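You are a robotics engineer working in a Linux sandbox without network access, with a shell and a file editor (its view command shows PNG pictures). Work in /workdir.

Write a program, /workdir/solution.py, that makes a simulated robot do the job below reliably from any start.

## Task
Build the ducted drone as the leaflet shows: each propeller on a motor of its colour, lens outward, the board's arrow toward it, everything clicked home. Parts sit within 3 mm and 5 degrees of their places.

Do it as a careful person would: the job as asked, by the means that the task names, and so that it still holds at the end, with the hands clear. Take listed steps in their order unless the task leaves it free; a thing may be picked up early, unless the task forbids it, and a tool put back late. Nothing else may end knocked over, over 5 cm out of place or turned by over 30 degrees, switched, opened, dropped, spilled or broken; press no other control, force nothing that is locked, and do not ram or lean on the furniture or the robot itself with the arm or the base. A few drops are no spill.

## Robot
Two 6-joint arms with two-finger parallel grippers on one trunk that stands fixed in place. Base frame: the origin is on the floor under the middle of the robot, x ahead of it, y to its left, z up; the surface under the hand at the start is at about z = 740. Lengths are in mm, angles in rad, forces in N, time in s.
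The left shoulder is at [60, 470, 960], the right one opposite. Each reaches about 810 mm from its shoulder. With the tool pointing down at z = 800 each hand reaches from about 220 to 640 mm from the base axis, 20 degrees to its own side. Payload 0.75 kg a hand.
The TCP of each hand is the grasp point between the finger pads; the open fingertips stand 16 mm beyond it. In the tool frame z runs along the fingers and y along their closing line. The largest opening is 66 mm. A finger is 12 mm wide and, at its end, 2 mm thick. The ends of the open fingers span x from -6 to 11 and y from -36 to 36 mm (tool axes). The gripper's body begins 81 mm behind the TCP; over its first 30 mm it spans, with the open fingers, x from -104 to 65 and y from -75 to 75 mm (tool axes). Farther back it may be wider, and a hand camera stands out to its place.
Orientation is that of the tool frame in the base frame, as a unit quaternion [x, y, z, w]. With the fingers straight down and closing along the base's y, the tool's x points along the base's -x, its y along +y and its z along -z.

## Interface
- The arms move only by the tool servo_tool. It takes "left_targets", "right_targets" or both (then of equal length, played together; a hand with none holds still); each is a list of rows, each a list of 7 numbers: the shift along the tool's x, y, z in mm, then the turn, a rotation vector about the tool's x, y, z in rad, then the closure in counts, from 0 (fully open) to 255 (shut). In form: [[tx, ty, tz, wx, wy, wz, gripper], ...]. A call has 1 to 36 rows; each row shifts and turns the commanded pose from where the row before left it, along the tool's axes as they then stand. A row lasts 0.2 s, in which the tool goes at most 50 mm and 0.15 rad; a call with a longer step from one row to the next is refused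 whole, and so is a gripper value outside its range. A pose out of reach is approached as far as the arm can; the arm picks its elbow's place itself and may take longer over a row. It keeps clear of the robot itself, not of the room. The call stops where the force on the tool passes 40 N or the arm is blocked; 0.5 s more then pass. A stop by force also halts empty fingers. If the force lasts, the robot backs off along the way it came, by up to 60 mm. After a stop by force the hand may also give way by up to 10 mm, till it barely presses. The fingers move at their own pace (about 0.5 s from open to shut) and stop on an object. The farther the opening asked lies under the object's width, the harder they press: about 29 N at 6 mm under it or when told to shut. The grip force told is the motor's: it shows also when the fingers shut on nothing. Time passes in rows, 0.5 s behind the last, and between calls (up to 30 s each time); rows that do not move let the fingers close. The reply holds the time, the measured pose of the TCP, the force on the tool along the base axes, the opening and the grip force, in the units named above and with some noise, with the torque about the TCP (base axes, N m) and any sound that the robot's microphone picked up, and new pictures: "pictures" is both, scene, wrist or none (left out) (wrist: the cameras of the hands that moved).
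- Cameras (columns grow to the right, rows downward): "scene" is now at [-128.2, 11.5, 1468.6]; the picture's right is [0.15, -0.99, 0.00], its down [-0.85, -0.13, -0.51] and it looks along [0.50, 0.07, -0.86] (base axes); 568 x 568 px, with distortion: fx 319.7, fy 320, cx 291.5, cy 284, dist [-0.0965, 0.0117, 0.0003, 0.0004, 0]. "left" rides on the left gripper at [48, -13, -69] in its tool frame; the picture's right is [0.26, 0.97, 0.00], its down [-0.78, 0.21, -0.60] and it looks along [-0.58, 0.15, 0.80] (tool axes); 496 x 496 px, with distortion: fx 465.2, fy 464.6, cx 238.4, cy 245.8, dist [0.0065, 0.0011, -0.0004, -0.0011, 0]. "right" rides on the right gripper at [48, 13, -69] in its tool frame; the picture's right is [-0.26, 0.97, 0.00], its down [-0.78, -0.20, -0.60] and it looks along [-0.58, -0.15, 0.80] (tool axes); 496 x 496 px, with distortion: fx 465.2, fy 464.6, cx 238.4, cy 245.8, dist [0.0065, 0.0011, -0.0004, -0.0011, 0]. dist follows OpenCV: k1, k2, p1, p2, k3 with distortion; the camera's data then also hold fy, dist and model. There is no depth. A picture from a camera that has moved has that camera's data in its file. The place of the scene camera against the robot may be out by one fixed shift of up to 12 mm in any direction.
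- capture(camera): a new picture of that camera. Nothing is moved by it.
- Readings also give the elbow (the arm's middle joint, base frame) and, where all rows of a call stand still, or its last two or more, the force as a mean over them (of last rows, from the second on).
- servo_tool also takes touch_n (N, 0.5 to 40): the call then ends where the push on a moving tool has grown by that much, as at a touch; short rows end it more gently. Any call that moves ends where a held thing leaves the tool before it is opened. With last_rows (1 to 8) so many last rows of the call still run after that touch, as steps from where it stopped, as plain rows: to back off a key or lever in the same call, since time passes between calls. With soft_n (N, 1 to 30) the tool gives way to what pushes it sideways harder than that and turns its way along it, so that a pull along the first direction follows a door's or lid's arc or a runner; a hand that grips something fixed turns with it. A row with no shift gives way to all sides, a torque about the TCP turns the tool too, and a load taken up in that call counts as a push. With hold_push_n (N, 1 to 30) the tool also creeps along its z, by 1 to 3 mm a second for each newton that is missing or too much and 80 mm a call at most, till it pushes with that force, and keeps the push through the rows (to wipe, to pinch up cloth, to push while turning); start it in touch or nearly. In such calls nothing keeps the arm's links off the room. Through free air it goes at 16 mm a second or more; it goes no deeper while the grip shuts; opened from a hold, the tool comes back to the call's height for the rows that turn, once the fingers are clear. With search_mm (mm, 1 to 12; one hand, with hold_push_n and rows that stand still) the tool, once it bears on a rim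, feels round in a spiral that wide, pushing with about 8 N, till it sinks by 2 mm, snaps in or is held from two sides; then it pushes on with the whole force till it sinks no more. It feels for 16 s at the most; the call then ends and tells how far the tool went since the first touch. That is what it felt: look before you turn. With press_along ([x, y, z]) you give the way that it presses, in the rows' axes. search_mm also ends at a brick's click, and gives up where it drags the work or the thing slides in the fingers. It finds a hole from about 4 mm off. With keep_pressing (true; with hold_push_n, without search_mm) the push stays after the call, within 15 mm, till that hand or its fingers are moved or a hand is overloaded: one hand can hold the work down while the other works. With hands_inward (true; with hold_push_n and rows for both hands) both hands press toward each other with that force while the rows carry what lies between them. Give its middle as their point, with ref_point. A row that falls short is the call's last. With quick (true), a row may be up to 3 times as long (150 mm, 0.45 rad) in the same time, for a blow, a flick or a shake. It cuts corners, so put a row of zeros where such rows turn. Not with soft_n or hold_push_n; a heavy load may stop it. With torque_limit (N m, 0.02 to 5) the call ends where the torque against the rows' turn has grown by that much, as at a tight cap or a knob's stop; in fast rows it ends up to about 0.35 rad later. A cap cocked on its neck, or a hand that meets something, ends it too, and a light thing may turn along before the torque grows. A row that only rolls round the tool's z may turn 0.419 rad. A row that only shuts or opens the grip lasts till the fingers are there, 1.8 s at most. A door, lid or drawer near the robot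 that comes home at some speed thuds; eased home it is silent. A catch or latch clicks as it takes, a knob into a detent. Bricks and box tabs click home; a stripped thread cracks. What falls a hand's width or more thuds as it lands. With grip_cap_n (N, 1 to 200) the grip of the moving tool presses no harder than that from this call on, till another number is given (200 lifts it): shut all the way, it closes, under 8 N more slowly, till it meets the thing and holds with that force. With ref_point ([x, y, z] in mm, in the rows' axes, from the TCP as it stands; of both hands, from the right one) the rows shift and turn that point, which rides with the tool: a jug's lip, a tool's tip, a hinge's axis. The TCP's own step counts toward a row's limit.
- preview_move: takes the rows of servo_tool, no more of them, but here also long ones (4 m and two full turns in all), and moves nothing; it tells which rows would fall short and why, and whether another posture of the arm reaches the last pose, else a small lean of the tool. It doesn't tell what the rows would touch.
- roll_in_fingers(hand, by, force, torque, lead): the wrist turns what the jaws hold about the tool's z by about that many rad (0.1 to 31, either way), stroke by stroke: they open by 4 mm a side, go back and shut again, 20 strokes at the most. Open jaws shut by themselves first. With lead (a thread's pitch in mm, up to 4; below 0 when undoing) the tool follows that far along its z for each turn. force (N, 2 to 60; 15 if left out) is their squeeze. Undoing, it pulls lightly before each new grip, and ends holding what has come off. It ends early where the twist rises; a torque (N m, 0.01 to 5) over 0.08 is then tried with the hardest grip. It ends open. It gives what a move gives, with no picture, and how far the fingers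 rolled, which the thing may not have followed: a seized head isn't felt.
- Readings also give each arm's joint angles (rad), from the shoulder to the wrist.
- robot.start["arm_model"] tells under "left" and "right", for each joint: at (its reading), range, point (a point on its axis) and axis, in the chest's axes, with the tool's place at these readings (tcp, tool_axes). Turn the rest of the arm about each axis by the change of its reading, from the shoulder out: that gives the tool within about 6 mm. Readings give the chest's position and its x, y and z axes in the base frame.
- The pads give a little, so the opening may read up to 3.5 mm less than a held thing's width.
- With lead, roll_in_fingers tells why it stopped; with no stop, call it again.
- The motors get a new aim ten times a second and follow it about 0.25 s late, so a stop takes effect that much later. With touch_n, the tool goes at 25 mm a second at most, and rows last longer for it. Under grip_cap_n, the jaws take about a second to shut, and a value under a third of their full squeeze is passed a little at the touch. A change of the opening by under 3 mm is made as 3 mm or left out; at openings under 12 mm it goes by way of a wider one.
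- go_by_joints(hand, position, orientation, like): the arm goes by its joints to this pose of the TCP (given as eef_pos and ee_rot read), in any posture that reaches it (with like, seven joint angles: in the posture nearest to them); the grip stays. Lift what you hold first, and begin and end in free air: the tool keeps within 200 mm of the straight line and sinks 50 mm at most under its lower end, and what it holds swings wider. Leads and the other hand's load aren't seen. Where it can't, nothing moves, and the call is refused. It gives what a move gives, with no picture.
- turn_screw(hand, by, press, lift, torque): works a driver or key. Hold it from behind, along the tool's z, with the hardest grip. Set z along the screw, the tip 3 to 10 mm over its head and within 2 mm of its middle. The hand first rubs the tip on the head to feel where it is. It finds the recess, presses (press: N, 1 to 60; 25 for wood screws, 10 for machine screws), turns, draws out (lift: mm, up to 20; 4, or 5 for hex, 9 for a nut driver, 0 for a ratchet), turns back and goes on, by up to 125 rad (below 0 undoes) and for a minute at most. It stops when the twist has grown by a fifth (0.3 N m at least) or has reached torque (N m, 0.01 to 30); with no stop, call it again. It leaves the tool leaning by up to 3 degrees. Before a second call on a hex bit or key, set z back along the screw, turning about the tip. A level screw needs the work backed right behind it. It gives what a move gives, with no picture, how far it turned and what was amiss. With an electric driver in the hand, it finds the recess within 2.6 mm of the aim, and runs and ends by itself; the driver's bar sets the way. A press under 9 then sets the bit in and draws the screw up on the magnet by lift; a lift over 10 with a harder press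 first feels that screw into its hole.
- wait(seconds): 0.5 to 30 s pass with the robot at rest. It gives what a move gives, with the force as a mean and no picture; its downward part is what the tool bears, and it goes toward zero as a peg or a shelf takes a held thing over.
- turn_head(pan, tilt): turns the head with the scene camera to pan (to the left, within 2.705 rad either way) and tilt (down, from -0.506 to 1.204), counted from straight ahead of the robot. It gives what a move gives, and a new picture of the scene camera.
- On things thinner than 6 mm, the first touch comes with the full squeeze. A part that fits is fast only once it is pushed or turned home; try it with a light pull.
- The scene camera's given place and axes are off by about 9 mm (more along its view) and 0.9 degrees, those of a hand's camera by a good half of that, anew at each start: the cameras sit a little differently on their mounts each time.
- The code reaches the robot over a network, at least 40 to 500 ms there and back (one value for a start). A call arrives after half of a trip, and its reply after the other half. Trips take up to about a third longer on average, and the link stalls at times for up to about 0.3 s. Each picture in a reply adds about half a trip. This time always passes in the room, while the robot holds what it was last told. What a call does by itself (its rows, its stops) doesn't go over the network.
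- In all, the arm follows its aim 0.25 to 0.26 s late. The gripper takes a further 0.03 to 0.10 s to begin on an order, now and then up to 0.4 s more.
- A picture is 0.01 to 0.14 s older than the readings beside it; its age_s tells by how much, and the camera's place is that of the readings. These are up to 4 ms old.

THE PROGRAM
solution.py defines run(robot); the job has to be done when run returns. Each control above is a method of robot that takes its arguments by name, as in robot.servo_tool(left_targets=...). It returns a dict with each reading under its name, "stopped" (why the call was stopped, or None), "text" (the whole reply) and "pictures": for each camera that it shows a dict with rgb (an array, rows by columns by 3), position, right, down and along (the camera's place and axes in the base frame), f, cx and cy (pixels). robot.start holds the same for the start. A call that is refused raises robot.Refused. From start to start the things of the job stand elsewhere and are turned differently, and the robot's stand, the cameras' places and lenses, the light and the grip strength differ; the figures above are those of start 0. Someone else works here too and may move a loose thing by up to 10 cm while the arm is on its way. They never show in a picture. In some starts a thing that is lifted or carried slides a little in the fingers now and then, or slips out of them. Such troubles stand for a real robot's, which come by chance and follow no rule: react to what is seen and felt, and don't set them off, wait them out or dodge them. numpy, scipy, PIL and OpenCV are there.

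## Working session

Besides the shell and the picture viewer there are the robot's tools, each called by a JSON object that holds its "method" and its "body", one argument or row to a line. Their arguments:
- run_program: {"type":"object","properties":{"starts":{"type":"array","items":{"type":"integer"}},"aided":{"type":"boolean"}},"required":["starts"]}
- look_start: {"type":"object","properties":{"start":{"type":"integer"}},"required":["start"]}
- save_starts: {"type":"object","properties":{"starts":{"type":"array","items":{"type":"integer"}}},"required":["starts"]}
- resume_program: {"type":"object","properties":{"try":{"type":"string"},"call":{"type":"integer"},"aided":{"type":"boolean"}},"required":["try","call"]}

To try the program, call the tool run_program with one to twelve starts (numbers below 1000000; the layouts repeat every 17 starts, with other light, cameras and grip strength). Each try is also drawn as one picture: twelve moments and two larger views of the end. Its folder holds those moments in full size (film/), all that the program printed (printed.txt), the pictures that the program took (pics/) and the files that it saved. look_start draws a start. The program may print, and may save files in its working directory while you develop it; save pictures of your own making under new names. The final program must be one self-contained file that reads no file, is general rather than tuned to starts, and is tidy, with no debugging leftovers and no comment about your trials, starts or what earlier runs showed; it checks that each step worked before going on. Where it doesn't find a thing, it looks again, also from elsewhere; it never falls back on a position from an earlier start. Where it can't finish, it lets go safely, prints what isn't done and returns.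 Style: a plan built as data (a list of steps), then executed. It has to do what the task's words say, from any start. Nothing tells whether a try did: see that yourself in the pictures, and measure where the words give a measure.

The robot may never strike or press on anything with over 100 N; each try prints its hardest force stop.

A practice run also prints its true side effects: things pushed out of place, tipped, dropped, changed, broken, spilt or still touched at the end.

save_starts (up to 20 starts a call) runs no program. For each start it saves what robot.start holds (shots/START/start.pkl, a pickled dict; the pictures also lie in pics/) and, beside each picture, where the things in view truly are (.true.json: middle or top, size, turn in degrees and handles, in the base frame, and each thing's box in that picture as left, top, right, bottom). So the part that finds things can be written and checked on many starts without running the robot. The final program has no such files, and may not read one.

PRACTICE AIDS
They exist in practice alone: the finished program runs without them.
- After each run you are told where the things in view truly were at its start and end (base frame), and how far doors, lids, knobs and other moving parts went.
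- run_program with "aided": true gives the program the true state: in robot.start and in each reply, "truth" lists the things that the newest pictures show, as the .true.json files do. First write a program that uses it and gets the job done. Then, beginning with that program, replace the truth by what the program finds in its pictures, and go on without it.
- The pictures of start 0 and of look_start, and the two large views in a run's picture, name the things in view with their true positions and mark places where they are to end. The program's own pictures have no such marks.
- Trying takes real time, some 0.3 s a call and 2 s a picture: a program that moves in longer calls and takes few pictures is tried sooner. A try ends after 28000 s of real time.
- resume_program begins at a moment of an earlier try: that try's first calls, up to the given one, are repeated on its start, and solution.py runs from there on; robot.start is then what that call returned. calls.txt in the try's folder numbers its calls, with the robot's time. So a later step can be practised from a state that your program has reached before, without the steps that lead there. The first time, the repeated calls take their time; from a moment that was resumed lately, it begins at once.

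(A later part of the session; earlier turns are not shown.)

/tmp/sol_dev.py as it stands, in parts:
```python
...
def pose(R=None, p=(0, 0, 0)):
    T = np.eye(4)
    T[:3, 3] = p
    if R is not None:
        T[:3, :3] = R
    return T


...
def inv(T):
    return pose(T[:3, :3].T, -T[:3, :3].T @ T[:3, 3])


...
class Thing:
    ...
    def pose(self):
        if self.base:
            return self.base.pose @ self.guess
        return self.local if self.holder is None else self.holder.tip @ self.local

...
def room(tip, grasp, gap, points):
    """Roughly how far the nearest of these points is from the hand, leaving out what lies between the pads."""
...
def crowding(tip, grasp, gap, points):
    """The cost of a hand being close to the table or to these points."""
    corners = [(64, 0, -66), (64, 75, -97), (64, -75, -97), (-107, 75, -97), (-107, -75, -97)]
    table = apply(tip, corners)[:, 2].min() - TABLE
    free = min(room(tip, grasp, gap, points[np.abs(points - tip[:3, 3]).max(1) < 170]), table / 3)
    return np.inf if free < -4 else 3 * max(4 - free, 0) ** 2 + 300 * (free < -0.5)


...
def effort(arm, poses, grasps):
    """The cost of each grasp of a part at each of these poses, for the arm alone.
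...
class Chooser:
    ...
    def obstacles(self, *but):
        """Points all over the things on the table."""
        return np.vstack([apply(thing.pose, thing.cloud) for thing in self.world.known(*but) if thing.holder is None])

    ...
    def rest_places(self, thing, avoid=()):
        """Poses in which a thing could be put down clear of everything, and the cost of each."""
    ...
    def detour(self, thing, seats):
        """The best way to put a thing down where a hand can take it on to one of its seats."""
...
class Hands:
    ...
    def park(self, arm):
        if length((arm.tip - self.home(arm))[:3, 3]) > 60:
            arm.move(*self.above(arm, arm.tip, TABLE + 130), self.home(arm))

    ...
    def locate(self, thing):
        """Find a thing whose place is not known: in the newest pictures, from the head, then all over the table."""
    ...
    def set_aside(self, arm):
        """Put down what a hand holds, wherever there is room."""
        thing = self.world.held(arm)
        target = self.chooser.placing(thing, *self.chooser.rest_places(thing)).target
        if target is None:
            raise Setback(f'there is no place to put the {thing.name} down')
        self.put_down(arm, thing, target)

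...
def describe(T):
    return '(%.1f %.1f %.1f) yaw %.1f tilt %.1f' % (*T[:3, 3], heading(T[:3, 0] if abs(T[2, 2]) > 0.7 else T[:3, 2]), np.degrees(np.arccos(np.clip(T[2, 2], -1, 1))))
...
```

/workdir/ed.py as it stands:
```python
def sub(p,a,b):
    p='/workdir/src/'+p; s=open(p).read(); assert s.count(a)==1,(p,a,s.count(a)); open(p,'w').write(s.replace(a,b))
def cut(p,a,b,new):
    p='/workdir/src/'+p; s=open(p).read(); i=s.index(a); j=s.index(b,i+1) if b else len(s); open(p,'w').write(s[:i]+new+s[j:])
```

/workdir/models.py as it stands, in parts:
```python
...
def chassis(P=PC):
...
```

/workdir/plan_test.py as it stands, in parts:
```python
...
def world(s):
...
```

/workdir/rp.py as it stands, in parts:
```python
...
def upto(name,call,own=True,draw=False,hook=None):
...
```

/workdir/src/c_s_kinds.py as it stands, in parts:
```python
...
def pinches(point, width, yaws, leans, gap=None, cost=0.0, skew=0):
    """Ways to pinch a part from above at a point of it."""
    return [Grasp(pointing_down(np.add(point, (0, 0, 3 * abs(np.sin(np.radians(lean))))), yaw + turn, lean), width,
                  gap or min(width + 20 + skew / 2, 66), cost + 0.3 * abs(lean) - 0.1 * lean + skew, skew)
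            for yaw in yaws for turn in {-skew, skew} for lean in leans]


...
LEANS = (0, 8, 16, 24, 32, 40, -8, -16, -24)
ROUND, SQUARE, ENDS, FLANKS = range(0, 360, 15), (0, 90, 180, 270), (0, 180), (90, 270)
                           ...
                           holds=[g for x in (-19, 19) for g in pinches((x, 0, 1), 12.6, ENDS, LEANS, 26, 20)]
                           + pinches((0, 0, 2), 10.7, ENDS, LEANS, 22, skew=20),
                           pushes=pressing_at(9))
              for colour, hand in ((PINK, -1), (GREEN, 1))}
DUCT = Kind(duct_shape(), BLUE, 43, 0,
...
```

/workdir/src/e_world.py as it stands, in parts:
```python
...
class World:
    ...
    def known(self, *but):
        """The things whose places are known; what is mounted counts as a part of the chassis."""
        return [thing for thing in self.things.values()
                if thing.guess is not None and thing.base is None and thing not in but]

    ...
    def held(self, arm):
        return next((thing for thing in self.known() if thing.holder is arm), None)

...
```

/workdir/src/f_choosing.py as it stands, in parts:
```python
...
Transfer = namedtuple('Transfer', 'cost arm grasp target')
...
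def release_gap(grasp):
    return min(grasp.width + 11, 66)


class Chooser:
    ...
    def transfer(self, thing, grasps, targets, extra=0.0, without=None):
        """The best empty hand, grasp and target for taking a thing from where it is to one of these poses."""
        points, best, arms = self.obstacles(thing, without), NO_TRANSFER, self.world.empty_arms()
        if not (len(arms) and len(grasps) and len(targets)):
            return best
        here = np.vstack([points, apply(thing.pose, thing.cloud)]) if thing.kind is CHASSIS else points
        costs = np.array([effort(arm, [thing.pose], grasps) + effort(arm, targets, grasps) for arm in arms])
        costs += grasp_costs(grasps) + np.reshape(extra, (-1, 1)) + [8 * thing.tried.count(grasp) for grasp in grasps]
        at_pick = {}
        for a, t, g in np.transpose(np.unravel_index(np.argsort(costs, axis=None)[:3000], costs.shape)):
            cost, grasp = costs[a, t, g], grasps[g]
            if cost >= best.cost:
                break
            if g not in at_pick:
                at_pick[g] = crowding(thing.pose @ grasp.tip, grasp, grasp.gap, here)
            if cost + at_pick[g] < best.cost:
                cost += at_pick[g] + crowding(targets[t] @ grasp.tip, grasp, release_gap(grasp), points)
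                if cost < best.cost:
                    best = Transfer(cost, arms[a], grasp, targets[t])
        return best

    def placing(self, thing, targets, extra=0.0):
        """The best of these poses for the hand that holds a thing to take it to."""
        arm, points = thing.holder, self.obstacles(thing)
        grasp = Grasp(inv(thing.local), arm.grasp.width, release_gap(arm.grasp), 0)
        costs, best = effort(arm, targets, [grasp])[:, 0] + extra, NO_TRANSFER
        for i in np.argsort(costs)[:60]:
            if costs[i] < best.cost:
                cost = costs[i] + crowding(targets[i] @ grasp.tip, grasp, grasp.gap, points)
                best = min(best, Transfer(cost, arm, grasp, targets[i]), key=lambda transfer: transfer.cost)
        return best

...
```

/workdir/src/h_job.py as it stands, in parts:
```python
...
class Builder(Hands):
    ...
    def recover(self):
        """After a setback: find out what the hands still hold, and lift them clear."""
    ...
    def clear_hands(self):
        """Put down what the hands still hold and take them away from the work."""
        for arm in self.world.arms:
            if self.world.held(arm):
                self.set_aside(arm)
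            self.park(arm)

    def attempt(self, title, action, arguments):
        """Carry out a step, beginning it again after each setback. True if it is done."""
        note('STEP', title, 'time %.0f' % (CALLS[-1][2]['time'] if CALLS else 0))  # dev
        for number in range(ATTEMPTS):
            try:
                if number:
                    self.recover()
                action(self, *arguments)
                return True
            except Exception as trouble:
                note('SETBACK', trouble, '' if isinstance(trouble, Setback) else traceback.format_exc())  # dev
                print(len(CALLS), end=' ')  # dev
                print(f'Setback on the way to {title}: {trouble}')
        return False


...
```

```bash
cd /workdir && cat src/g_skills.py
```

```text
# ====================================================================== skills
# A part's pose on the chassis, the height over it at which the part begins to enter, the turns in degrees in which it
# fits, and whether it has a catch. A part that rests on its catch lies less than LOOSE mm too high.
Seat = namedtuple('Seat', 'pose entry turns clicks')
LOOSE = 7.0


class Hands:
    """What the two hands can do: look, take, hand over, put down and press in."""

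    def __init__(self, robot):
        self.world = World(robot)
        self.chooser = Chooser(self.world)

    def other(self, arm):
        return self.world.left if arm is self.world.right else self.world.right

    # ---- getting about
    @staticmethod
    def home(arm):
        """Where a hand waits, out of the other's way and of the scene camera's view."""
        return pointing_down((290, np.copysign(500, arm.shoulder[1]), 990), 0, 0)

    @staticmethod
    def above(arm, tip, height):
        """The pose straight over this one, as near to a height as the arm can take it; none if it is that high."""
        for rise in np.arange(height - tip[2, 3], 5, -10):
            if arm.allows(arm.solve(raised(tip, rise))):
                return [raised(tip, rise)]
        return []

    def park(self, arm):
        if length((arm.tip - self.home(arm))[:3, 3]) > 60:
            arm.move(*self.above(arm, arm.tip, TABLE + 130), self.home(arm))

    def travel(self, arm, goal, alone=True):
        """Go to a pose over everything on the way, and take a picture there. A load is carried low and slowly."""
        if alone:
            self.park(self.other(arm))
        if arm.astray:
            note('ASTRAY', arm.side)  # dev
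            arm.move(*self.above(arm, arm.tip, TABLE + 90) or [arm.tip], speed=15)
            arm.jump(arm.tip)
        start, load, way = arm.tip, self.world.held(arm), []
        if (np.abs(twist(goal @ inv(start), start[:3, 3])) > (0.2, 0.2, 0.2, 20, 20, 500)).any():
            height = self.chooser.clear_height(load, start, goal) if load else TABLE + 115
            way = self.above(arm, start, height) + self.above(arm, goal, height)
        arm.move(*way, goal, speed=28 if load else 40, still=1, look=True)

    # ---- looking
    def overview(self, pan=0.0):
        """Take a scene picture with the hands out of the way."""
        for arm in self.world.arms:
            self.park(arm)
        self.world.head.look(pan, 0.95)

    def view(self, point, distance=190):
        """Turn the camera of the nearer empty hand on a point, and check what is known against its picture."""
        world = self.world
        for arm in sorted(world.empty_arms(), key=lambda arm: length(point - arm.shoulder)):
            tip = self.chooser.viewpoint(arm, point, distance)
            if tip is not None:
                arm.ask_gap(66)
                self.travel(arm, tip)
                world.track(arm, arm.fingers, ())
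                for thing in world.known():
                    if thing.holder is None and arm.sees(thing.middle, -thing.kind.radius):
                        world.track(arm, thing, [(2, 25)] if thing in world.trays else ())
                return arm
        return None

    def found_by(self, eye, thing, near):
        return eye is not None and self.world.search(eye, thing, self.world.spots(eye, thing, near)[:3])

    def found_from_overview(self, thing):
        """Find a big thing in the scene picture, or a small one by a hand's camera where its colour shows there."""
        world = self.world
        if (thing.kind.blob > 40 or thing is world.chassis) and self.found_by(world.head, thing, thing.last):
            return True
        for spot in world.spots(world.head, thing, thing.last):
            if any(arm.sees(spot, 90) and self.found_by(arm, thing, spot) for arm in world.arms):
                return True
            if self.found_by(self.view(spot), thing, spot):
                return True
        return False

    def locate(self, thing):
        """Find a thing whose place is not known: in the newest pictures, from the head, then all over the table."""
        eyes = [arm for arm in self.world.arms if arm.picture.fresh]
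        if thing.guess is not None or any(self.found_by(eye, thing, thing.last) for eye in eyes):
            return
        for pan in 0.0, np.copysign(0.5, thing.last[1]):
            self.overview(pan)
            if self.found_from_overview(thing):
                return
        points = [np.array([x, y, TABLE]) for x in (300, 460, 620) for y in range(-480, 481, 160)]
        for point in [thing.last] + sorted(points, key=lambda point: length(point - thing.last))[:10]:
            if self.found_by(self.view(point, 230), thing, point):
                return
        thing.upset = True
        raise Setback(f'the {thing.name} is nowhere to be seen')

    def see(self, arm, *things):
        """Refine the poses of things from the arm's newest picture; a loose one that does not show is lost."""
        for thing in things:
            if self.world.track(arm, thing) is False:
                if thing.holder is None:
                    thing.lose()
                raise Setback(f'the {thing.name} is not where it was')

    def align(self, arm, goal, point, slack, things, rounds=3):
        """Correct and look till the hand is at goal(), which follows what is seen."""
        for _ in range(rounds):
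            if np.abs(twist(goal() @ inv(arm.tip), point()) / np.diag(slack) ** 0.5).max() < 1:
                return
            arm.trim(goal, point(), slack)
            arm.look()
            self.see(arm, *things)
            note('  align', twist(goal() @ inv(arm.tip), point()) * DEG)  # dev

    # ---- taking and putting down
    def grip(self, arm, thing, grasp):
        """Bring the open fingers round a thing, from above or, if the other hand holds it, head on, and shut them."""
        def tip(distance=0.0):
            goal = thing.pose @ grasp.tip
            return goal @ flat(z=-distance) if thing.holder else raised(goal, distance)

        def check():
            self.see(arm, thing)
            if thing.kind is not CHASSIS and self.world.tell_turn(arm, thing):
                raise Setback(f'the {thing.name} lies another way round')

        thing.tried.append(grasp)
        arm.ask_gap(66)
        self.travel(arm, tip(65), alone=thing.holder is None)
        self.world.track(arm, arm.fingers, ())
        check()
        arm.move(tip(28), speed=15, still=1, look=True)
        check()
        thing.upset = True
        arm.ask_gap(grasp.gap)
        arm.trim(lambda: tip(28), tip(28)[:3, 3], spread(3, (2, 2, 5)))
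        arm.move(tip(2), speed=7, still=1, look=True)
        self.see(arm, thing)
        self.align(arm, tip, lambda: tip()[:3, 3], spread(2.5, 1.5), [thing], 2)
        arm.set_gap(0, look=grasp.skew > 0)
        note('grip', thing.name, 'gap', arm.gap, 'off', twist(inv(tip()) @ arm.tip, np.zeros(3)) * DEG)  # dev
        if not grasp.fits(arm.gap):
            if thing.holder is None:
                thing.lose()
            raise Setback(f'the fingers did not close on the {thing.name} as they should')
        if grasp.skew:
            self.world.allow_move(thing, grasp.skew / 2, 3)
            self.world.track(arm, thing)

    @staticmethod
    def own(arm, thing, grasp):
        """From now on the thing goes with this hand, whose fingers have centred it."""
        aside = (inv(arm.tip) @ thing.pose @ grasp.tip)[1, 3]
        thing.put(arm.tip @ flat(y=-aside) @ inv(arm.tip) @ thing.pose, spread((2, 2, 3), (1, 0.5, 1)), arm)
        arm.grasp = grasp

    def pick(self, arm, thing, grasp):
        """Grip a thing, lift it and see that it has come along."""
        self.grip(arm, thing, grasp)
        self.own(arm, thing, grasp)
        arm.move(raised(arm.tip, 14), speed=5)
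        arm.move(raised(arm.tip, 30), speed=15, still=1, look=True)
        self.see(arm, thing)

    def let_go(self, arm, gap=None):
        """Stop pressing, open the fingers a little and rise."""
        thing = self.world.held(arm)
        arm.relax()
        if thing:
            thing.put(thing.pose, spread(2, 2))
        gap, arm.grasp = gap or release_gap(arm.grasp), None
        arm.set_gap(gap)
        arm.move(*self.above(arm, arm.tip, arm.tip[2, 3] + 30) or [arm.tip], speed=10, still=1, look=True)

    def put_down(self, arm, thing, target):
        self.travel(arm, raised(target, 25) @ inv(thing.local))
        self.world.track(arm, thing)
        arm.move(raised(target, -2) @ inv(thing.local), speed=5, trust=0, still=1)
        self.let_go(arm)
        self.see(arm, thing)

    def carry(self, thing, transfer):
        if transfer.arm is None:
            raise Setback(f'no hand can move the {thing.name}')
        self.pick(transfer.arm, thing, transfer.grasp)
        self.put_down(transfer.arm, thing, transfer.target)

    def set_aside(self, arm):
        """Put down what a hand holds, wherever there is room."""
        thing = self.world.held(arm)
        target = self.chooser.placing(thing, *self.chooser.rest_places(thing)).target
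        if target is None:
            raise Setback(f'there is no place to put the {thing.name} down')
        self.put_down(arm, thing, target)

    def withdraw(self, arm, gap):
        """Open the fingers and back them away from the other hand."""
        arm.set_gap(max(gap, arm.gap))
        way = [arm.tip @ flat(z=-distance) for distance in (50, 35, 20)]
        arm.move(next((tip for tip in way if arm.allows(arm.solve(tip))), arm.tip), speed=10)
        self.park(arm)

    def hand_over(self, thing, seats):
        """Pass a part to the other hand, which takes it by one of its proper grasps."""
        giver, taker = thing.holder, self.other(thing.holder)
        _, _, grasp, meeting = self.chooser.meeting(thing, giver, taker, seats)
        if grasp is None:
            self.set_aside(giver)
            raise Setback(f'the hands cannot pass the {thing.name} on')
        note('meeting', describe(meeting))  # dev
        self.travel(giver, meeting @ inv(thing.local))
        self.see(giver, thing)
        try:
            self.grip(taker, thing, grasp)
        except Setback:
            self.withdraw(taker, grasp.gap)
            raise
        gap, giver.grasp = release_gap(giver.grasp) + 6, None
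        self.own(taker, thing, grasp)
        self.withdraw(giver, gap)
        taker.look()
        self.see(taker, thing)

    def slide(self, transfer):
        """Take the chassis by a motor and slide it over the table."""
        arm, grasp, chassis = transfer.arm, transfer.grasp, self.world.chassis
        self.grip(arm, chassis, grasp)
        start, goal = raised(arm.tip, 3), transfer.target @ grasp.tip
        try:
            arm.move(start, raised(goal, start[2, 3] - goal[2, 3]), speed=14, still=1)
        finally:
            end = arm.tip @ inv(grasp.tip)
            chassis.put(flat(*end[:2, 3], TABLE, heading(end[:3, 0])), spread((0.1, 0.1, 8), (5, 5, 0.3)))
        self.let_go(arm, grasp.gap)
        self.see(arm, chassis)

    # ---- fitting
    def misfit(self, thing, seat):
        """How a part is turned and shifted from a seat of the chassis, in the seat's axes."""
        return twist(inv(self.world.chassis.pose @ seat.pose) @ thing.pose, np.zeros(3))

    def nearest(self, thing, seat):
        """The seat, turned the way that the part lies."""
        now = heading((inv(self.world.chassis.pose) @ thing.pose)[:3, 0])
        turn = now if len(seat.turns) > 2 else min(seat.turns, key=lambda turn: abs((turn - now + 180) % 360 - 180))
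        return seat._replace(pose=seat.pose @ flat(degrees=turn))

    def lies_in(self, thing, seat, height):
        """Whether a part lies in its seat, at most so high over its place."""
        off = self.misfit(thing, self.nearest(thing, seat))
        straight = length(off[:3]) < np.radians(1.5 + 1.2 * height)
        return thing.holder is None and straight and length(off[3:5]) < 3 and off[5] < height

    def clicked(self, thing):
        """Whether a click was heard, and not undone by a pop, since the work on this part began."""
        return thing.clicks is not None and self.world.clicks > thing.clicks

    def insert(self, arm, thing, seat):
        """Get a held part into its seat. The camera tells distance worst, so further tries aim nearer and farther."""
        chassis = self.world.chassis
        self.travel(arm, chassis.pose @ raised(seat.pose, seat.entry + 28) @ inv(thing.local))
        self.see(arm, thing, chassis)
        sight = (thing.middle - arm.camera[:3, 3]) @ chassis.pose[:3, :2]
        for shift in 0, 0, 1.7, -1.7, 3.4, -3.4:
            if self.lower(arm, thing, seat._replace(pose=flat(*shift * sight / length(sight)) @ seat.pose)):
                return
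            arm.move(raised(arm.tip, seat.entry + 9 - self.misfit(thing, seat)[5]), speed=5)
        self.set_aside(arm)
        raise Setback(f'the {thing.name} does not go into its seat')

    def lower(self, arm, thing, seat):
        """Line a held part up just over its seat and lower it, with a firmer push if it sticks. True if it enters."""
        world, chassis = self.world, self.world.chassis

        def tip(height):
            return chassis.pose @ raised(seat.pose, height) @ inv(thing.local)

        def poised():
            height = np.clip(self.misfit(thing, seat)[5] - seat.entry, 1.5, 8)
            return arm.tip_at(arm.swung(arm.reading_for(tip(seat.entry)), height))

        def look(touching):
            if touching:
                world.allow_move(chassis, 0.3, 0.5)
                arm.allow_flex()
            self.see(arm, thing, chassis)
            note('  went to', 0.0 if touching else seat.entry + 8.0, self.misfit(thing, seat) * DEG, arm.force)  # dev
            return self.misfit(thing, seat)

        arm.move(poised(), speed=7, still=1, look=True)
        look(False)
        self.align(arm, poised, lambda: thing.pose[:3, 3], spread(1.2, (0.65, 0.65, 1.2)), [thing, chassis])
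        drop = self.misfit(thing, seat)[5] - seat.entry + 3
        arm.follow([arm.swung(arm.q, -drop * share) for share in (0.3, 0.6, 0.8, 1)], trust=0, still=1, look=True)
        off = look(True)
        for force in 0, 0, 12, 18:
            at_mouth = off[5] > seat.entry - 2
            if at_mouth and length(off[3:5]) > (1.5 if force else 2.2):
                break
            if at_mouth and force:
                arm.press(thing.middle, force, still=1, look=True)
            else:
                arm.move(tip(off[5] - 5 if at_mouth else -1), speed=3, trust=0, still=1, look=True)
            before, off = off, look(True)
            depth = seat.entry - off[5]
            entered = depth > 1.5 and length(off[3:5]) < min(0.7 * depth, 3)
            at_catch = off[5] < 6.5 and before[5] - off[5] < 1
            if self.clicked(thing) or (entered and (off[5] < 2.5 or at_catch)):
                return True
        return False

    def press(self, arm, point, forces):
        """Press harder and harder till a click is heard."""
        clicks = arm.clicks
        for force in forces:
            if arm.clicks == clicks and length(arm.force) < 33 and not arm.stopped:
                arm.press(point, force, still=1)
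                note('  pressed', force, arm.tip[:3, 3], arm.force, arm.gap)  # dev

    def push_home(self, thing, seat=None):
        """Press a part with the empty fingers: one that lies loose in this seat, or one that is mounted."""
        chassis = self.world.chassis
        _, arm, push, _ = self.chooser.transfer(thing, thing.kind.pushes, [thing.pose])
        if arm is None:
            raise Setback(f'no hand can press on the {thing.name}')

        def tip(height):
            return raised(thing.pose @ push.tip, height)

        arm.ask_gap(66)
        self.travel(arm, tip(45))
        self.see(arm, chassis)
        if seat:
            self.see(arm, thing)
            if not self.lies_in(thing, seat, LOOSE):
                raise Setback(f'the {thing.name} lies beside its seat')
        arm.ask_gap(push.gap)
        arm.move(tip(16), speed=8, still=1)
        arm.trim(lambda: tip(16), tip(16)[:3, 3], spread(2.5, (1.3, 1.3, 5)))
        arm.move(tip(-2), speed=4, trust=0, still=1)
        self.press(arm, arm.tip[:3, 3], (7,) if seat and not seat.clicks else (11, 17, 23, 29))
        self.let_go(arm, np.clip(push.gap, 20, 58))
        self.world.allow_move(thing, 0.5, 1)
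        self.world.allow_move(chassis, 0.5, 1)
```

```bash
cd /workdir && cat t27.py rp.py replay.py m_full.py devtail.py; ls runs | tail -15; ls runs/026_start79
```

```text
import rp,replay,sys,numpy as np
S,b=rp.upto('026_start79',288); w=b.world; t=w.things['green propeller 1']; c=b.chooser
print(S.describe(t.pose),S.describe(S.inv(w.chassis.pose)@t.pose))
pts=c.obstacles(t)
import collections
R=collections.defaultdict(list)
for g in t.kind.holds:
    tip=t.pose@g.tip; R[(round(g.tip[0,3]),g.gap,g.skew)].append((round(S.room(tip,g,g.gap,pts),1),round(min(float(S.effort(a,[t.pose],[g])[0,0]) for a in w.arms),0)))
for k,v in R.items(): print(k,sorted(v)[::-1][:6])
"""Replays a run with the code that it ran (or the current one) and keeps the beliefs at chosen calls."""
import replay,sys,types,numpy as np,cv2
def load(name,own=True):
    if not own: return replay.module('/tmp/main_dev.py')
    f=replay.folder(name)+'/solution.py'; m=types.ModuleType('sol'); sys.modules['sol']=m; exec(compile(open(f).read(),f,'exec'),m.__dict__); return m
def upto(name,call,own=True,draw=False,hook=None):
    S=load(name,own); S.OPT['draw']=draw; R=replay.Replay(name,call)
    if hook:
        reply=R.reply
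        def wrapped(i): hook(S,i); return reply(i)
        R.reply=wrapped
    try: S.run(R)
    except replay.Done: pass
    return S,S.OPT['b']
def overlay(S,eye,meshes,centre=None,half=80,size=600,marks=(),cam=None,pic=None):
    p=pic or eye.picture; view=S.inv(eye.camera if cam is None else cam)
    c=p.size/2 if centre is None else p.project(S.apply(view,centre)); half=int(half); x0,y0=np.clip((c-half).astype(int),0,p.size-2*half); k=size/(2*half)
    img=cv2.resize(np.clip(255*(p.rgb[y0:y0+2*half,x0:x0+2*half]/255)**0.65,0,255).astype(np.uint8),(size,size),interpolation=cv2.INTER_CUBIC)
    P=lambda q: tuple(np.round(((q-(x0,y0)+0.5)*k-0.5)*16).astype(int))
    for m in meshes:
        m=m.moved(view); front=(m.heights<0)[m.sides]
        sharp=(m.normals[m.sides[:,0]]*m.normals[m.sides[:,1]]).sum(1)<0.6
        for a,b in m.points[m.edges[(front[:,0]!=front[:,1])|(front.all(1)&sharp)]]:
            if min(a[2],b[2])>10: cv2.line(img,P(p.project(a)),P(p.project(b)),(0,255,255),1,cv2.LINE_AA,4)
    for q in marks: cv2.circle(img,P(p.project(S.apply(view,q))),32,(255,0,0),-1,cv2.LINE_AA,4)
    return img
import glob,pickle,sys,types,cv2,numpy as np,build
def module(main=None):
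    m=types.ModuleType('sol'); sys.modules['sol']=m; open('/tmp/sol_dev.py','w').write(build.dev(main)); exec(compile(build.dev(main),'/tmp/sol_dev.py','exec'),m.__dict__); return m
def folder(name): 
    f=glob.glob('runs/%s'%name) or glob.glob('runs/%s*'%name); assert len(f)==1,f; return f[0]
class Done(BaseException): pass
class Replay:
    replay=True
    class Refused(Exception): pass
    def __init__(s,name,stop=None):
        s.dir=folder(name); D=pickle.load(open(s.dir+'/log.pkl','rb')); s.start,s.calls,s.i,s.stop=D['start'],D['calls'],0,stop
        files=sorted(f for f in glob.glob(s.dir+'/pics/*.png')); n=sum(len(c[2]['pictures']) for c in s.calls if isinstance(c[2],dict)); s.files={}; it=iter(files[len(files)-n:])
        for i,c in enumerate(s.calls):
            if isinstance(c[2],dict):
                for k in sorted(c[2]['pictures']): s.files[i,k]=next(it); assert k in s.files[i,k]
    def reply(s,i):
        rep=s.calls[i][2]
        if isinstance(rep,str): raise s.Refused(rep)
        return dict(rep,pictures={k:dict(p,rgb=cv2.imread(s.files[i,k])[:,:,::-1].copy()) for k,p in rep['pictures'].items()})
    def __getattr__(s,name):
        def call(**kw):
            if s.i>=len(s.calls) or s.i==s.stop: raise Done()
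            n,k,rep=s.calls[s.i]
            if n!=name or set(k)!=set(kw) or k.get('pictures')!=kw.get('pictures'): print('replay diverges at call',s.i+1,n,name); raise Done()
            s.i+=1; return s.reply(s.i-1)
        return call
def drawn(entries,scale=2,crop=True):
    out=[]
    for n,name,tag,o,off,share in entries:
        p=o.picture; c=(o.pixels.min(0)+o.pixels.max(0))/2; h=int(np.clip(np.ptp(o.pixels,axis=0).max()*0.62+8,30,p.size[0]//2)) if crop else p.size[0]//2
        x0,y0=np.clip((c-h).astype(int),0,p.size-2*h); k=600/(2*h)
        img=cv2.resize(np.clip(255*(p.rgb[y0:y0+2*h,x0:x0+2*h]/255)**0.75,0,255).astype(np.uint8),(600,600),interpolation=cv2.INTER_CUBIC)
        P=lambda q: tuple(np.round(((q-(x0,y0)+0.5)*k-0.5)*16).astype(int))
        for q,nr,f in zip(o.pixels,o.normals,off):
            if np.isfinite(f): cv2.line(img,P(q),P(q+f*nr),(255,255,0),1,cv2.LINE_AA,4)
            cv2.circle(img,P(q),24,(0,255,255) if np.isfinite(f) else (255,0,0),-1,cv2.LINE_AA,4)
        cv2.putText(img,'%d %s %.2f'%(n,name,share),(4,24),0,0.9,(255,255,0),2); out.append(img)
    return out
def sheet(ims,cols=4,size=380,labels=None,out='v/m.png'):
    import dev; dev.sheet(ims,out,cols,size,labels)
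_run = run
def run(robot):
    if STEPS != ['']: PLAN[:] = [s for s in PLAN if any(k in s[0] for k in STEPS)]
    try: _run(Logged(robot))
    except Exception: traceback.print_exc()
    save_log(robot)
# ---------------------------------------------------------------- development only
import pickle, time, sys, traceback, base64, zlib
np.set_printoptions(precision=2, suppress=True, linewidth=200)
DEG = np.array([57.3, 57.3, 57.3, 1, 1, 1]); DEBUG = {}; NOTES = []; DRAW = []; CALLS = []; OPT = dict(draw=False, echo=False, base=0)
def note(*a):
    s = '%3d ' % (len(CALLS) + OPT['base']) + ' '.join(('%.2f' % x if isinstance(x, float) else str(x)) for x in a); NOTES.append(s)
    if OPT['echo']: print(s)
def describe(T):
    return '(%.1f %.1f %.1f) yaw %.1f tilt %.1f' % (*T[:3, 3], heading(T[:3, 0] if abs(T[2, 2]) > 0.7 else T[:3, 2]), np.degrees(np.arccos(np.clip(T[2, 2], -1, 1))))
def report(eye, tag, *more):
    t, r = DEBUG['thing'], DEBUG['result']
    note('  ', tag, getattr(eye, 'side', 'head'), t.name, 'share %.2f hits %d odd %.1f blur %.0f/%d' % (r.share, r.hits, DEBUG['odd'], DEBUG.pop('blur', 0), DEBUG.pop('trials', 0)), DEBUG['res'] * (57.3, 57.3, 57.3, 1, 1, 1), describe(eye.camera @ r.pose), *more)
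    if OPT['draw'] and 'outline' in DEBUG: DRAW.append((len(CALLS) + OPT['base'], t.name, tag, DEBUG['outline'], DEBUG['offset'], r.share))
class Logged:
    def __init__(s, robot): s.robot, s.start, s.Refused = robot, robot.start, robot.Refused
    def __getattr__(s, name):
        def call(**kw):
            try: rep = getattr(s.robot, name)(**kw)
            except s.Refused as e:
                note('REFUSED', name, str(e)[:200]); CALLS.append((name, kw, str(e))); raise
            d = dict(rep); d['pictures'] = {n: {k: v for k, v in p.items() if k != 'rgb'} for n, p in rep.get('pictures', {}).items()}
            CALLS.append((name, kw, d))
            odd = [l for l in rep['text'].splitlines() if not l.startswith(('time', 'left', 'right', 'chest', 'head', 'stops so far', 'truth', 'taken'))]
            if odd: note('TEXT', ' | '.join(odd)[:300])
            return rep
        return call
def save_log(robot):
    if type(robot).__name__ == 'Replay': return
    open('notes.txt', 'w').write('\n'.join(NOTES) + '\n')
    pickle.dump(dict(start=robot.start, calls=CALLS), open('log.pkl', 'wb'))
025_start75
025_start76
025_start77
026_start78
026_start79
026_start80
026_start81
026_start82
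026_start83
026_start84
026_start85
026_start86
026_start87
026_start88
026_start89
calls.txt
film
film.png
log.pkl
notes.txt
pics
printed.txt
solution.py
```

```bash
cd /workdir && cat > t28.py <<'EOF'
import rp,replay,sys,numpy as np,time
t0=time.time()
S,b=rp.upto('026_start79',288); w=b.world; t=w.things['green propeller 1']; c=b.chooser
print('replay',time.time()-t0)
print(S.describe(t.pose),S.describe(S.inv(w.chassis.pose)@t.pose))
seat=[s for s in S.PLAN if 'green propeller 1' in s[0]][0][2][1]
seats=b.seats(seat)
poses,costs=c.rest_places(t); print(len(poses),costs.min() if len(costs) else None)
print('held',[w.held(a) for a in w.arms], 'known',[x.name for x in w.known()])
pts=c.obstacles(t)
for g in t.kind.holds:
    tip=t.pose@g.tip
    print(round(g.tip[0,3]),g.gap,g.skew,'lean %.0f'%np.degrees(np.arccos(-tip[2,2])),'room %.1f'%S.room(tip,g,g.gap,pts),'crowd %.0f'%S.crowding(tip,g,g.gap,pts),[round(float(S.effort(a,[t.pose],[g])[0,0]),0) for a in w.arms],[round(float(S.effort(a,poses,[g]).min()),0) for a in w.arms])
print(c.detour(t,seats))
import pickle
EOF
python t28.py 2>&1 | tail -120; grep -n "taking\|prepare\|SETBACK" runs/026_start79/notes.txt | tail -30
```

```text
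39 Setback on the way to slide the chassis within easy reach: the chassis is not where it was
109 Setback on the way to fit the flight board: the flight board does not go into its seat
284 Setback on the way to fit green propeller 1: the green propeller 1 is not where it was
replay 117.56416916847229
(333.4 51.8 745.2) yaw 14.2 tilt 10.9 (47.0 -89.8 4.5) yaw -173.5 tilt 10.8
720 14.877282670766625
held [None, None] known ['parts tray', 'duct tray', 'chassis', 'duct 1', 'duct 2', 'duct 3', 'duct 4', 'battery', 'pink propeller 2', 'green propeller 1', 'green propeller 2']
0 30 0 lean 11 room -7.8 crowd inf [1.0, 2.0] [0.0, 0.0]
0 30 0 lean 16 room -8.2 crowd inf [1.0, 2.0] [0.0, 0.0]
0 30 0 lean 22 room -7.5 crowd inf [1.0, 2.0] [1.0, 0.0]
0 30 0 lean 30 room -7.9 crowd inf [2.0, 2.0] [2.0, 2.0]
0 30 0 lean 37 room -7.6 crowd inf [3.0, 2.0] [3.0, 2.0]
0 30 0 lean 45 room -7.0 crowd inf [3.0, 2.0] [3.0, 3.0]
0 30 0 lean 11 room -7.2 crowd inf [5.0, 2.0] [0.0, 0.0]
0 30 0 lean 16 room -6.6 crowd inf [inf, 1.0] [0.0, 0.0]
0 30 0 lean 22 room -5.6 crowd inf [inf, 2.0] [0.0, 0.0]
0 30 0 lean 11 room -8.4 crowd inf [3.0, 2.0] [0.0, 0.0]
0 30 0 lean 11 room -7.6 crowd inf [7.0, 2.0] [0.0, 0.0]
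0 30 0 lean 16 room -6.9 crowd inf [inf, 3.0] [1.0, 0.0]
0 30 0 lean 22 room -6.4 crowd inf [inf, 3.0] [2.0, 2.0]
0 30 0 lean 30 room -5.5 crowd inf [inf, 8.0] [3.0, 2.0]
0 30 0 lean 37 room -4.7 crowd inf [inf, 24.0] [3.0, 3.0]
0 30 0 lean 16 room -7.6 crowd inf [3.0, 2.0] [0.0, 0.0]
0 30 0 lean 22 room -8.0 crowd inf [14.0, 13.0] [0.0, 0.0]
0 30 0 lean 30 room -7.7 crowd inf [39.0, 38.0] [0.0, 0.0]
-19 26 0 lean 11 room -2.4 crowd 424 [1.0, 2.0] [0.0, 0.0]
-19 26 0 lean 16 room -1.1 crowd 379 [1.0, 2.0] [0.0, 0.0]
-19 26 0 lean 22 room -1.3 crowd 385 [1.0, 2.0] [2.0, 1.0]
-19 26 0 lean 30 room -1.5 crowd 390 [2.0, 2.0] [2.0, 2.0]
-19 26 0 lean 37 room -1.6 crowd 395 [6.0, 6.0] [3.0, 2.0]
-19 26 0 lean 45 room -1.8 crowd 401 [24.0, 23.0] [3.0, 3.0]
-19 26 0 lean 11 room -3.6 crowd 473 [1.0, 2.0] [0.0, 0.0]
-19 26 0 lean 16 room -5.9 crowd inf [15.0, 2.0] [0.0, 0.0]
-19 26 0 lean 22 room -7.0 crowd inf [inf, 1.0] [0.0, 0.0]
-19 26 0 lean 11 room -0.9 crowd 371 [4.0, 3.0] [0.0, 0.0]
-19 26 0 lean 11 room -2.4 crowd 422 [3.0, 2.0] [0.0, 0.0]
-19 26 0 lean 16 room -3.5 crowd 470 [16.0, 3.0] [1.0, 0.0]
-19 26 0 lean 22 room -5.8 crowd inf [inf, 3.0] [2.0, 1.0]
-19 26 0 lean 30 room -7.2 crowd inf [inf, 4.0] [2.0, 2.0]
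-19 26 0 lean 37 room -7.6 crowd inf [inf, 13.0] [3.0, 3.0]
-19 26 0 lean 16 room -1.2 crowd 382 [32.0, 31.0] [0.0, 0.0]
-19 26 0 lean 22 room -1.5 crowd 391 [inf, inf] [0.0, 0.0]
-19 26 0 lean 30 room -1.7 crowd 397 [inf, inf] [0.0, 0.0]
19 26 0 lean 11 room -5.7 crowd inf [2.0, 2.0] [0.0, 0.0]
19 26 0 lean 16 room -5.8 crowd inf [1.0, 2.0] [0.0, 0.0]
19 26 0 lean 22 room -5.2 crowd inf [1.0, 2.0] [1.0, 0.0]
19 26 0 lean 30 room -4.6 crowd inf [2.0, 2.0] [2.0, 1.0]
19 26 0 lean 37 room -7.1 crowd inf [3.0, 2.0] [2.0, 2.0]
19 26 0 lean 45 room -7.9 crowd inf [3.0, 2.0] [3.0, 3.0]
19 26 0 lean 11 room -5.0 crowd inf [25.0, 2.0] [0.0, 0.0]
19 26 0 lean 16 room -4.4 crowd inf [inf, 1.0] [0.0, 0.0]
19 26 0 lean 22 room -4.0 crowd 490 [inf, 5.0] [0.0, 0.0]
19 26 0 lean 11 room -6.1 crowd inf [4.0, 2.0] [0.0, 0.0]
19 26 0 lean 11 room -5.3 crowd inf [25.0, 3.0] [0.0, 0.0]
19 26 0 lean 16 room -4.7 crowd inf [inf, 3.0] [2.0, 1.0]
19 26 0 lean 22 room -4.1 crowd inf [inf, 5.0] [2.0, 2.0]
19 26 0 lean 30 room -3.0 crowd 447 [inf, 16.0] [3.0, 2.0]
19 26 0 lean 37 room -1.9 crowd 405 [inf, inf] [3.0, 3.0]
19 26 0 lean 16 room -5.5 crowd inf [3.0, 2.0] [0.0, 0.0]
19 26 0 lean 22 room -4.9 crowd inf [3.0, 2.0] [0.0, 0.0]
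19 26 0 lean 30 room -7.3 crowd inf [3.0, 2.0] [0.0, 0.0]
0 22 20 lean 11 room -5.2 crowd inf [1.0, 1.0] [0.0, 0.0]
0 22 20 lean 14 room -3.8 crowd 481 [2.0, 1.0] [0.0, 0.0]
0 22 20 lean 19 room -2.8 crowd 439 [2.0, 2.0] [1.0, 0.0]
0 22 20 lean 26 room -2.4 crowd 424 [2.0, 2.0] [2.0, 2.0]
0 22 20 lean 34 room -2.0 crowd 407 [2.0, 2.0] [2.0, 2.0]
0 22 20 lean 41 room -0.8 crowd 368 [3.0, 2.0] [3.0, 3.0]
0 22 20 lean 13 room -5.5 crowd inf [2.0, 1.0] [0.0, 0.0]
0 22 20 lean 19 room -5.5 crowd inf [11.0, 4.0] [0.0, 0.0]
0 22 20 lean 26 room -5.6 crowd inf [inf, 32.0] [0.0, 0.0]
0 22 20 lean 11 room -4.1 crowd inf [1.0, 2.0] [0.0, 0.0]
0 22 20 lean 17 room -4.9 crowd inf [1.0, 2.0] [0.0, 0.0]
0 22 20 lean 24 room -5.9 crowd inf [1.0, 2.0] [2.0, 0.0]
0 22 20 lean 32 room -5.8 crowd inf [24.0, 2.0] [2.0, 2.0]
0 22 20 lean 40 room -6.8 crowd inf [inf, 3.0] [2.0, 2.0]
0 22 20 lean 48 room -7.6 crowd inf [inf, inf] [3.0, 3.0]
0 22 20 lean 8 room -2.5 crowd 428 [11.0, 2.0] [0.0, 0.0]
0 22 20 lean 12 room -1.8 crowd 401 [inf, 2.0] [0.0, 0.0]
0 22 20 lean 19 room -0.9 crowd 371 [inf, 2.0] [0.0, 0.0]
0 22 20 lean 11 room -4.0 crowd 492 [3.0, 3.0] [0.0, 0.0]
0 22 20 lean 13 room -5.2 crowd inf [4.0, 3.0] [0.0, 0.0]
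0 22 20 lean 19 room -5.5 crowd inf [15.0, 4.0] [1.0, 0.0]
0 22 20 lean 26 room -5.5 crowd inf [inf, 24.0] [2.0, 2.0]
0 22 20 lean 33 room -5.5 crowd inf [inf, inf] [2.0, 2.0]
0 22 20 lean 41 room -7.0 crowd inf [inf, inf] [3.0, 3.0]
0 22 20 lean 14 room -3.1 crowd 452 [2.0, 3.0] [0.0, 0.0]
0 22 20 lean 19 room -2.8 crowd 439 [8.0, 9.0] [0.0, 0.0]
0 22 20 lean 26 room -2.4 crowd 424 [31.0, 32.0] [0.0, 0.0]
0 22 20 lean 11 room -4.9 crowd inf [19.0, 2.0] [0.0, 0.0]
0 22 20 lean 8 room -3.9 crowd 487 [28.0, 2.0] [0.0, 0.0]
0 22 20 lean 12 room -2.1 crowd 412 [inf, 2.0] [2.0, 0.0]
0 22 20 lean 19 room -1.6 crowd 394 [inf, 2.0] [2.0, 2.0]
0 22 20 lean 26 room -0.8 crowd 369 [inf, 2.0] [2.0, 2.0]
0 22 20 lean 34 room -0.9 crowd 373 [inf, 3.0] [3.0, 3.0]
0 22 20 lean 17 room -5.9 crowd inf [12.0, 2.0] [0.0, 0.0]
0 22 20 lean 24 room -5.9 crowd inf [7.0, 4.0] [0.0, 0.0]
0 22 20 lean 32 room -6.8 crowd inf [38.0, 17.0] [0.0, 0.0]
Transfer(cost=inf, arm=None, grasp=None, target=None)
191: 52 taking flight board 1.75 right
316:109 SETBACK the flight board does not go into its seat 
317:113 taking flight board 3.20 right
365:145 taking nose camera 3.27 right
397:159 taking canopy 4.46 right
430:180 taking antenna 0.52 right
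487:220 taking pink propeller 1 1.28 right
570:262 taking green propeller 1 2.40 right
614:284 SETBACK the green propeller 1 is not where it was 
641:288 taking green propeller 1 inf None
642:288   prepare green propeller 1 inf None
646:289 SETBACK no hand can take the green propeller 1 
673:293 taking green propeller 1 inf None
674:293   prepare green propeller 1 inf None
678:294 SETBACK no hand can take the green propeller 1 
705:298 taking green propeller 1 inf None
706:298   prepare green propeller 1 inf None
710:299 SETBACK no hand can take the green propeller 1 
737:303 taking green propeller 1 inf None
738:303   prepare green propeller 1 inf None
742:304 SETBACK no hand can take the green propeller 1 
769:308 taking green propeller 1 inf None
770:308   prepare green propeller 1 inf None
774:309 SETBACK no hand can take the green propeller 1 
801:313 taking green propeller 1 inf None
802:313   prepare green propeller 1 inf None
806:314 SETBACK no hand can take the green propeller 1 
833:318 taking green propeller 1 inf None
834:318   prepare green propeller 1 inf None
838:319 SETBACK no hand can take the green propeller 1 
```

```bash
cd /workdir && cp -r src old/src_ctx9 && cat > e1.py <<'EOF'
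from ed import *
cut('f_choosing.py',"        at_pick = {}\n","    def placing(",'''        for g in np.nonzero(np.isfinite(costs).any((0, 1)))[0]:
            costs[..., g] += crowding(thing.pose @ grasps[g].tip, grasps[g], grasps[g].gap, here)
        for a, t, g in np.transpose(np.unravel_index(np.argsort(costs, axis=None)[:3000], costs.shape)):
            if costs[a, t, g] >= best.cost:
                break
            cost = costs[a, t, g] + crowding(targets[t] @ grasps[g].tip, grasps[g], release_gap(grasps[g]), points)
            if cost < best.cost:
                best = Transfer(cost, arms[a], grasps[g], targets[t])
        return best

''')
sub('c_s_kinds.py',"""                           + pinches((0, 0, 2), 10.7, ENDS, LEANS, 22, skew=20),
""","""                           + pinches((0, 0, 2), 10.7, ENDS, LEANS, 22, skew=20)
                           + pinches((0, 0, 3), 10.7, ENDS, LEANS, 18, 15),
""")
sub('h_job.py',"""            if self.world.held(arm):
                self.set_aside(arm)
            self.park(arm)
""","""            if self.world.held(arm):
                self.locate(self.world.chassis)
                self.set_aside(arm)
            self.park(arm)
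""")
sub('h_job.py','''beginning it again after each setback. True if it is done."""''','''beginning it again after each setback, now and then empty-handed. True if it is done."""''')
sub('h_job.py',"""                if number:
                    self.recover()
""","""                if number:
                    self.recover()
                if number % 3 == 0 < number:
                    self.clear_hands()
""")
EOF
python e1.py && sed -i 's/if number % 3 == 0 < number:/if number in (3, 6):/' src/h_job.py && ./mk.sh "" && awk 'length>120 && !/# dev$/ {print FILENAME": "FNR}' src/*.py; cat > t29.py <<'EOF'
import rp,replay,sys,numpy as np,time,cProfile,pstats
for own in (True,False):
    t0=time.process_time()
    S,b=rp.upto('026_start84',150,own=own)
    print(own,len(S.CALLS),time.process_time()-t0)
EOF
python t29.py
```

```text
True 150 36.224261969000004
False 150 34.076169905
```

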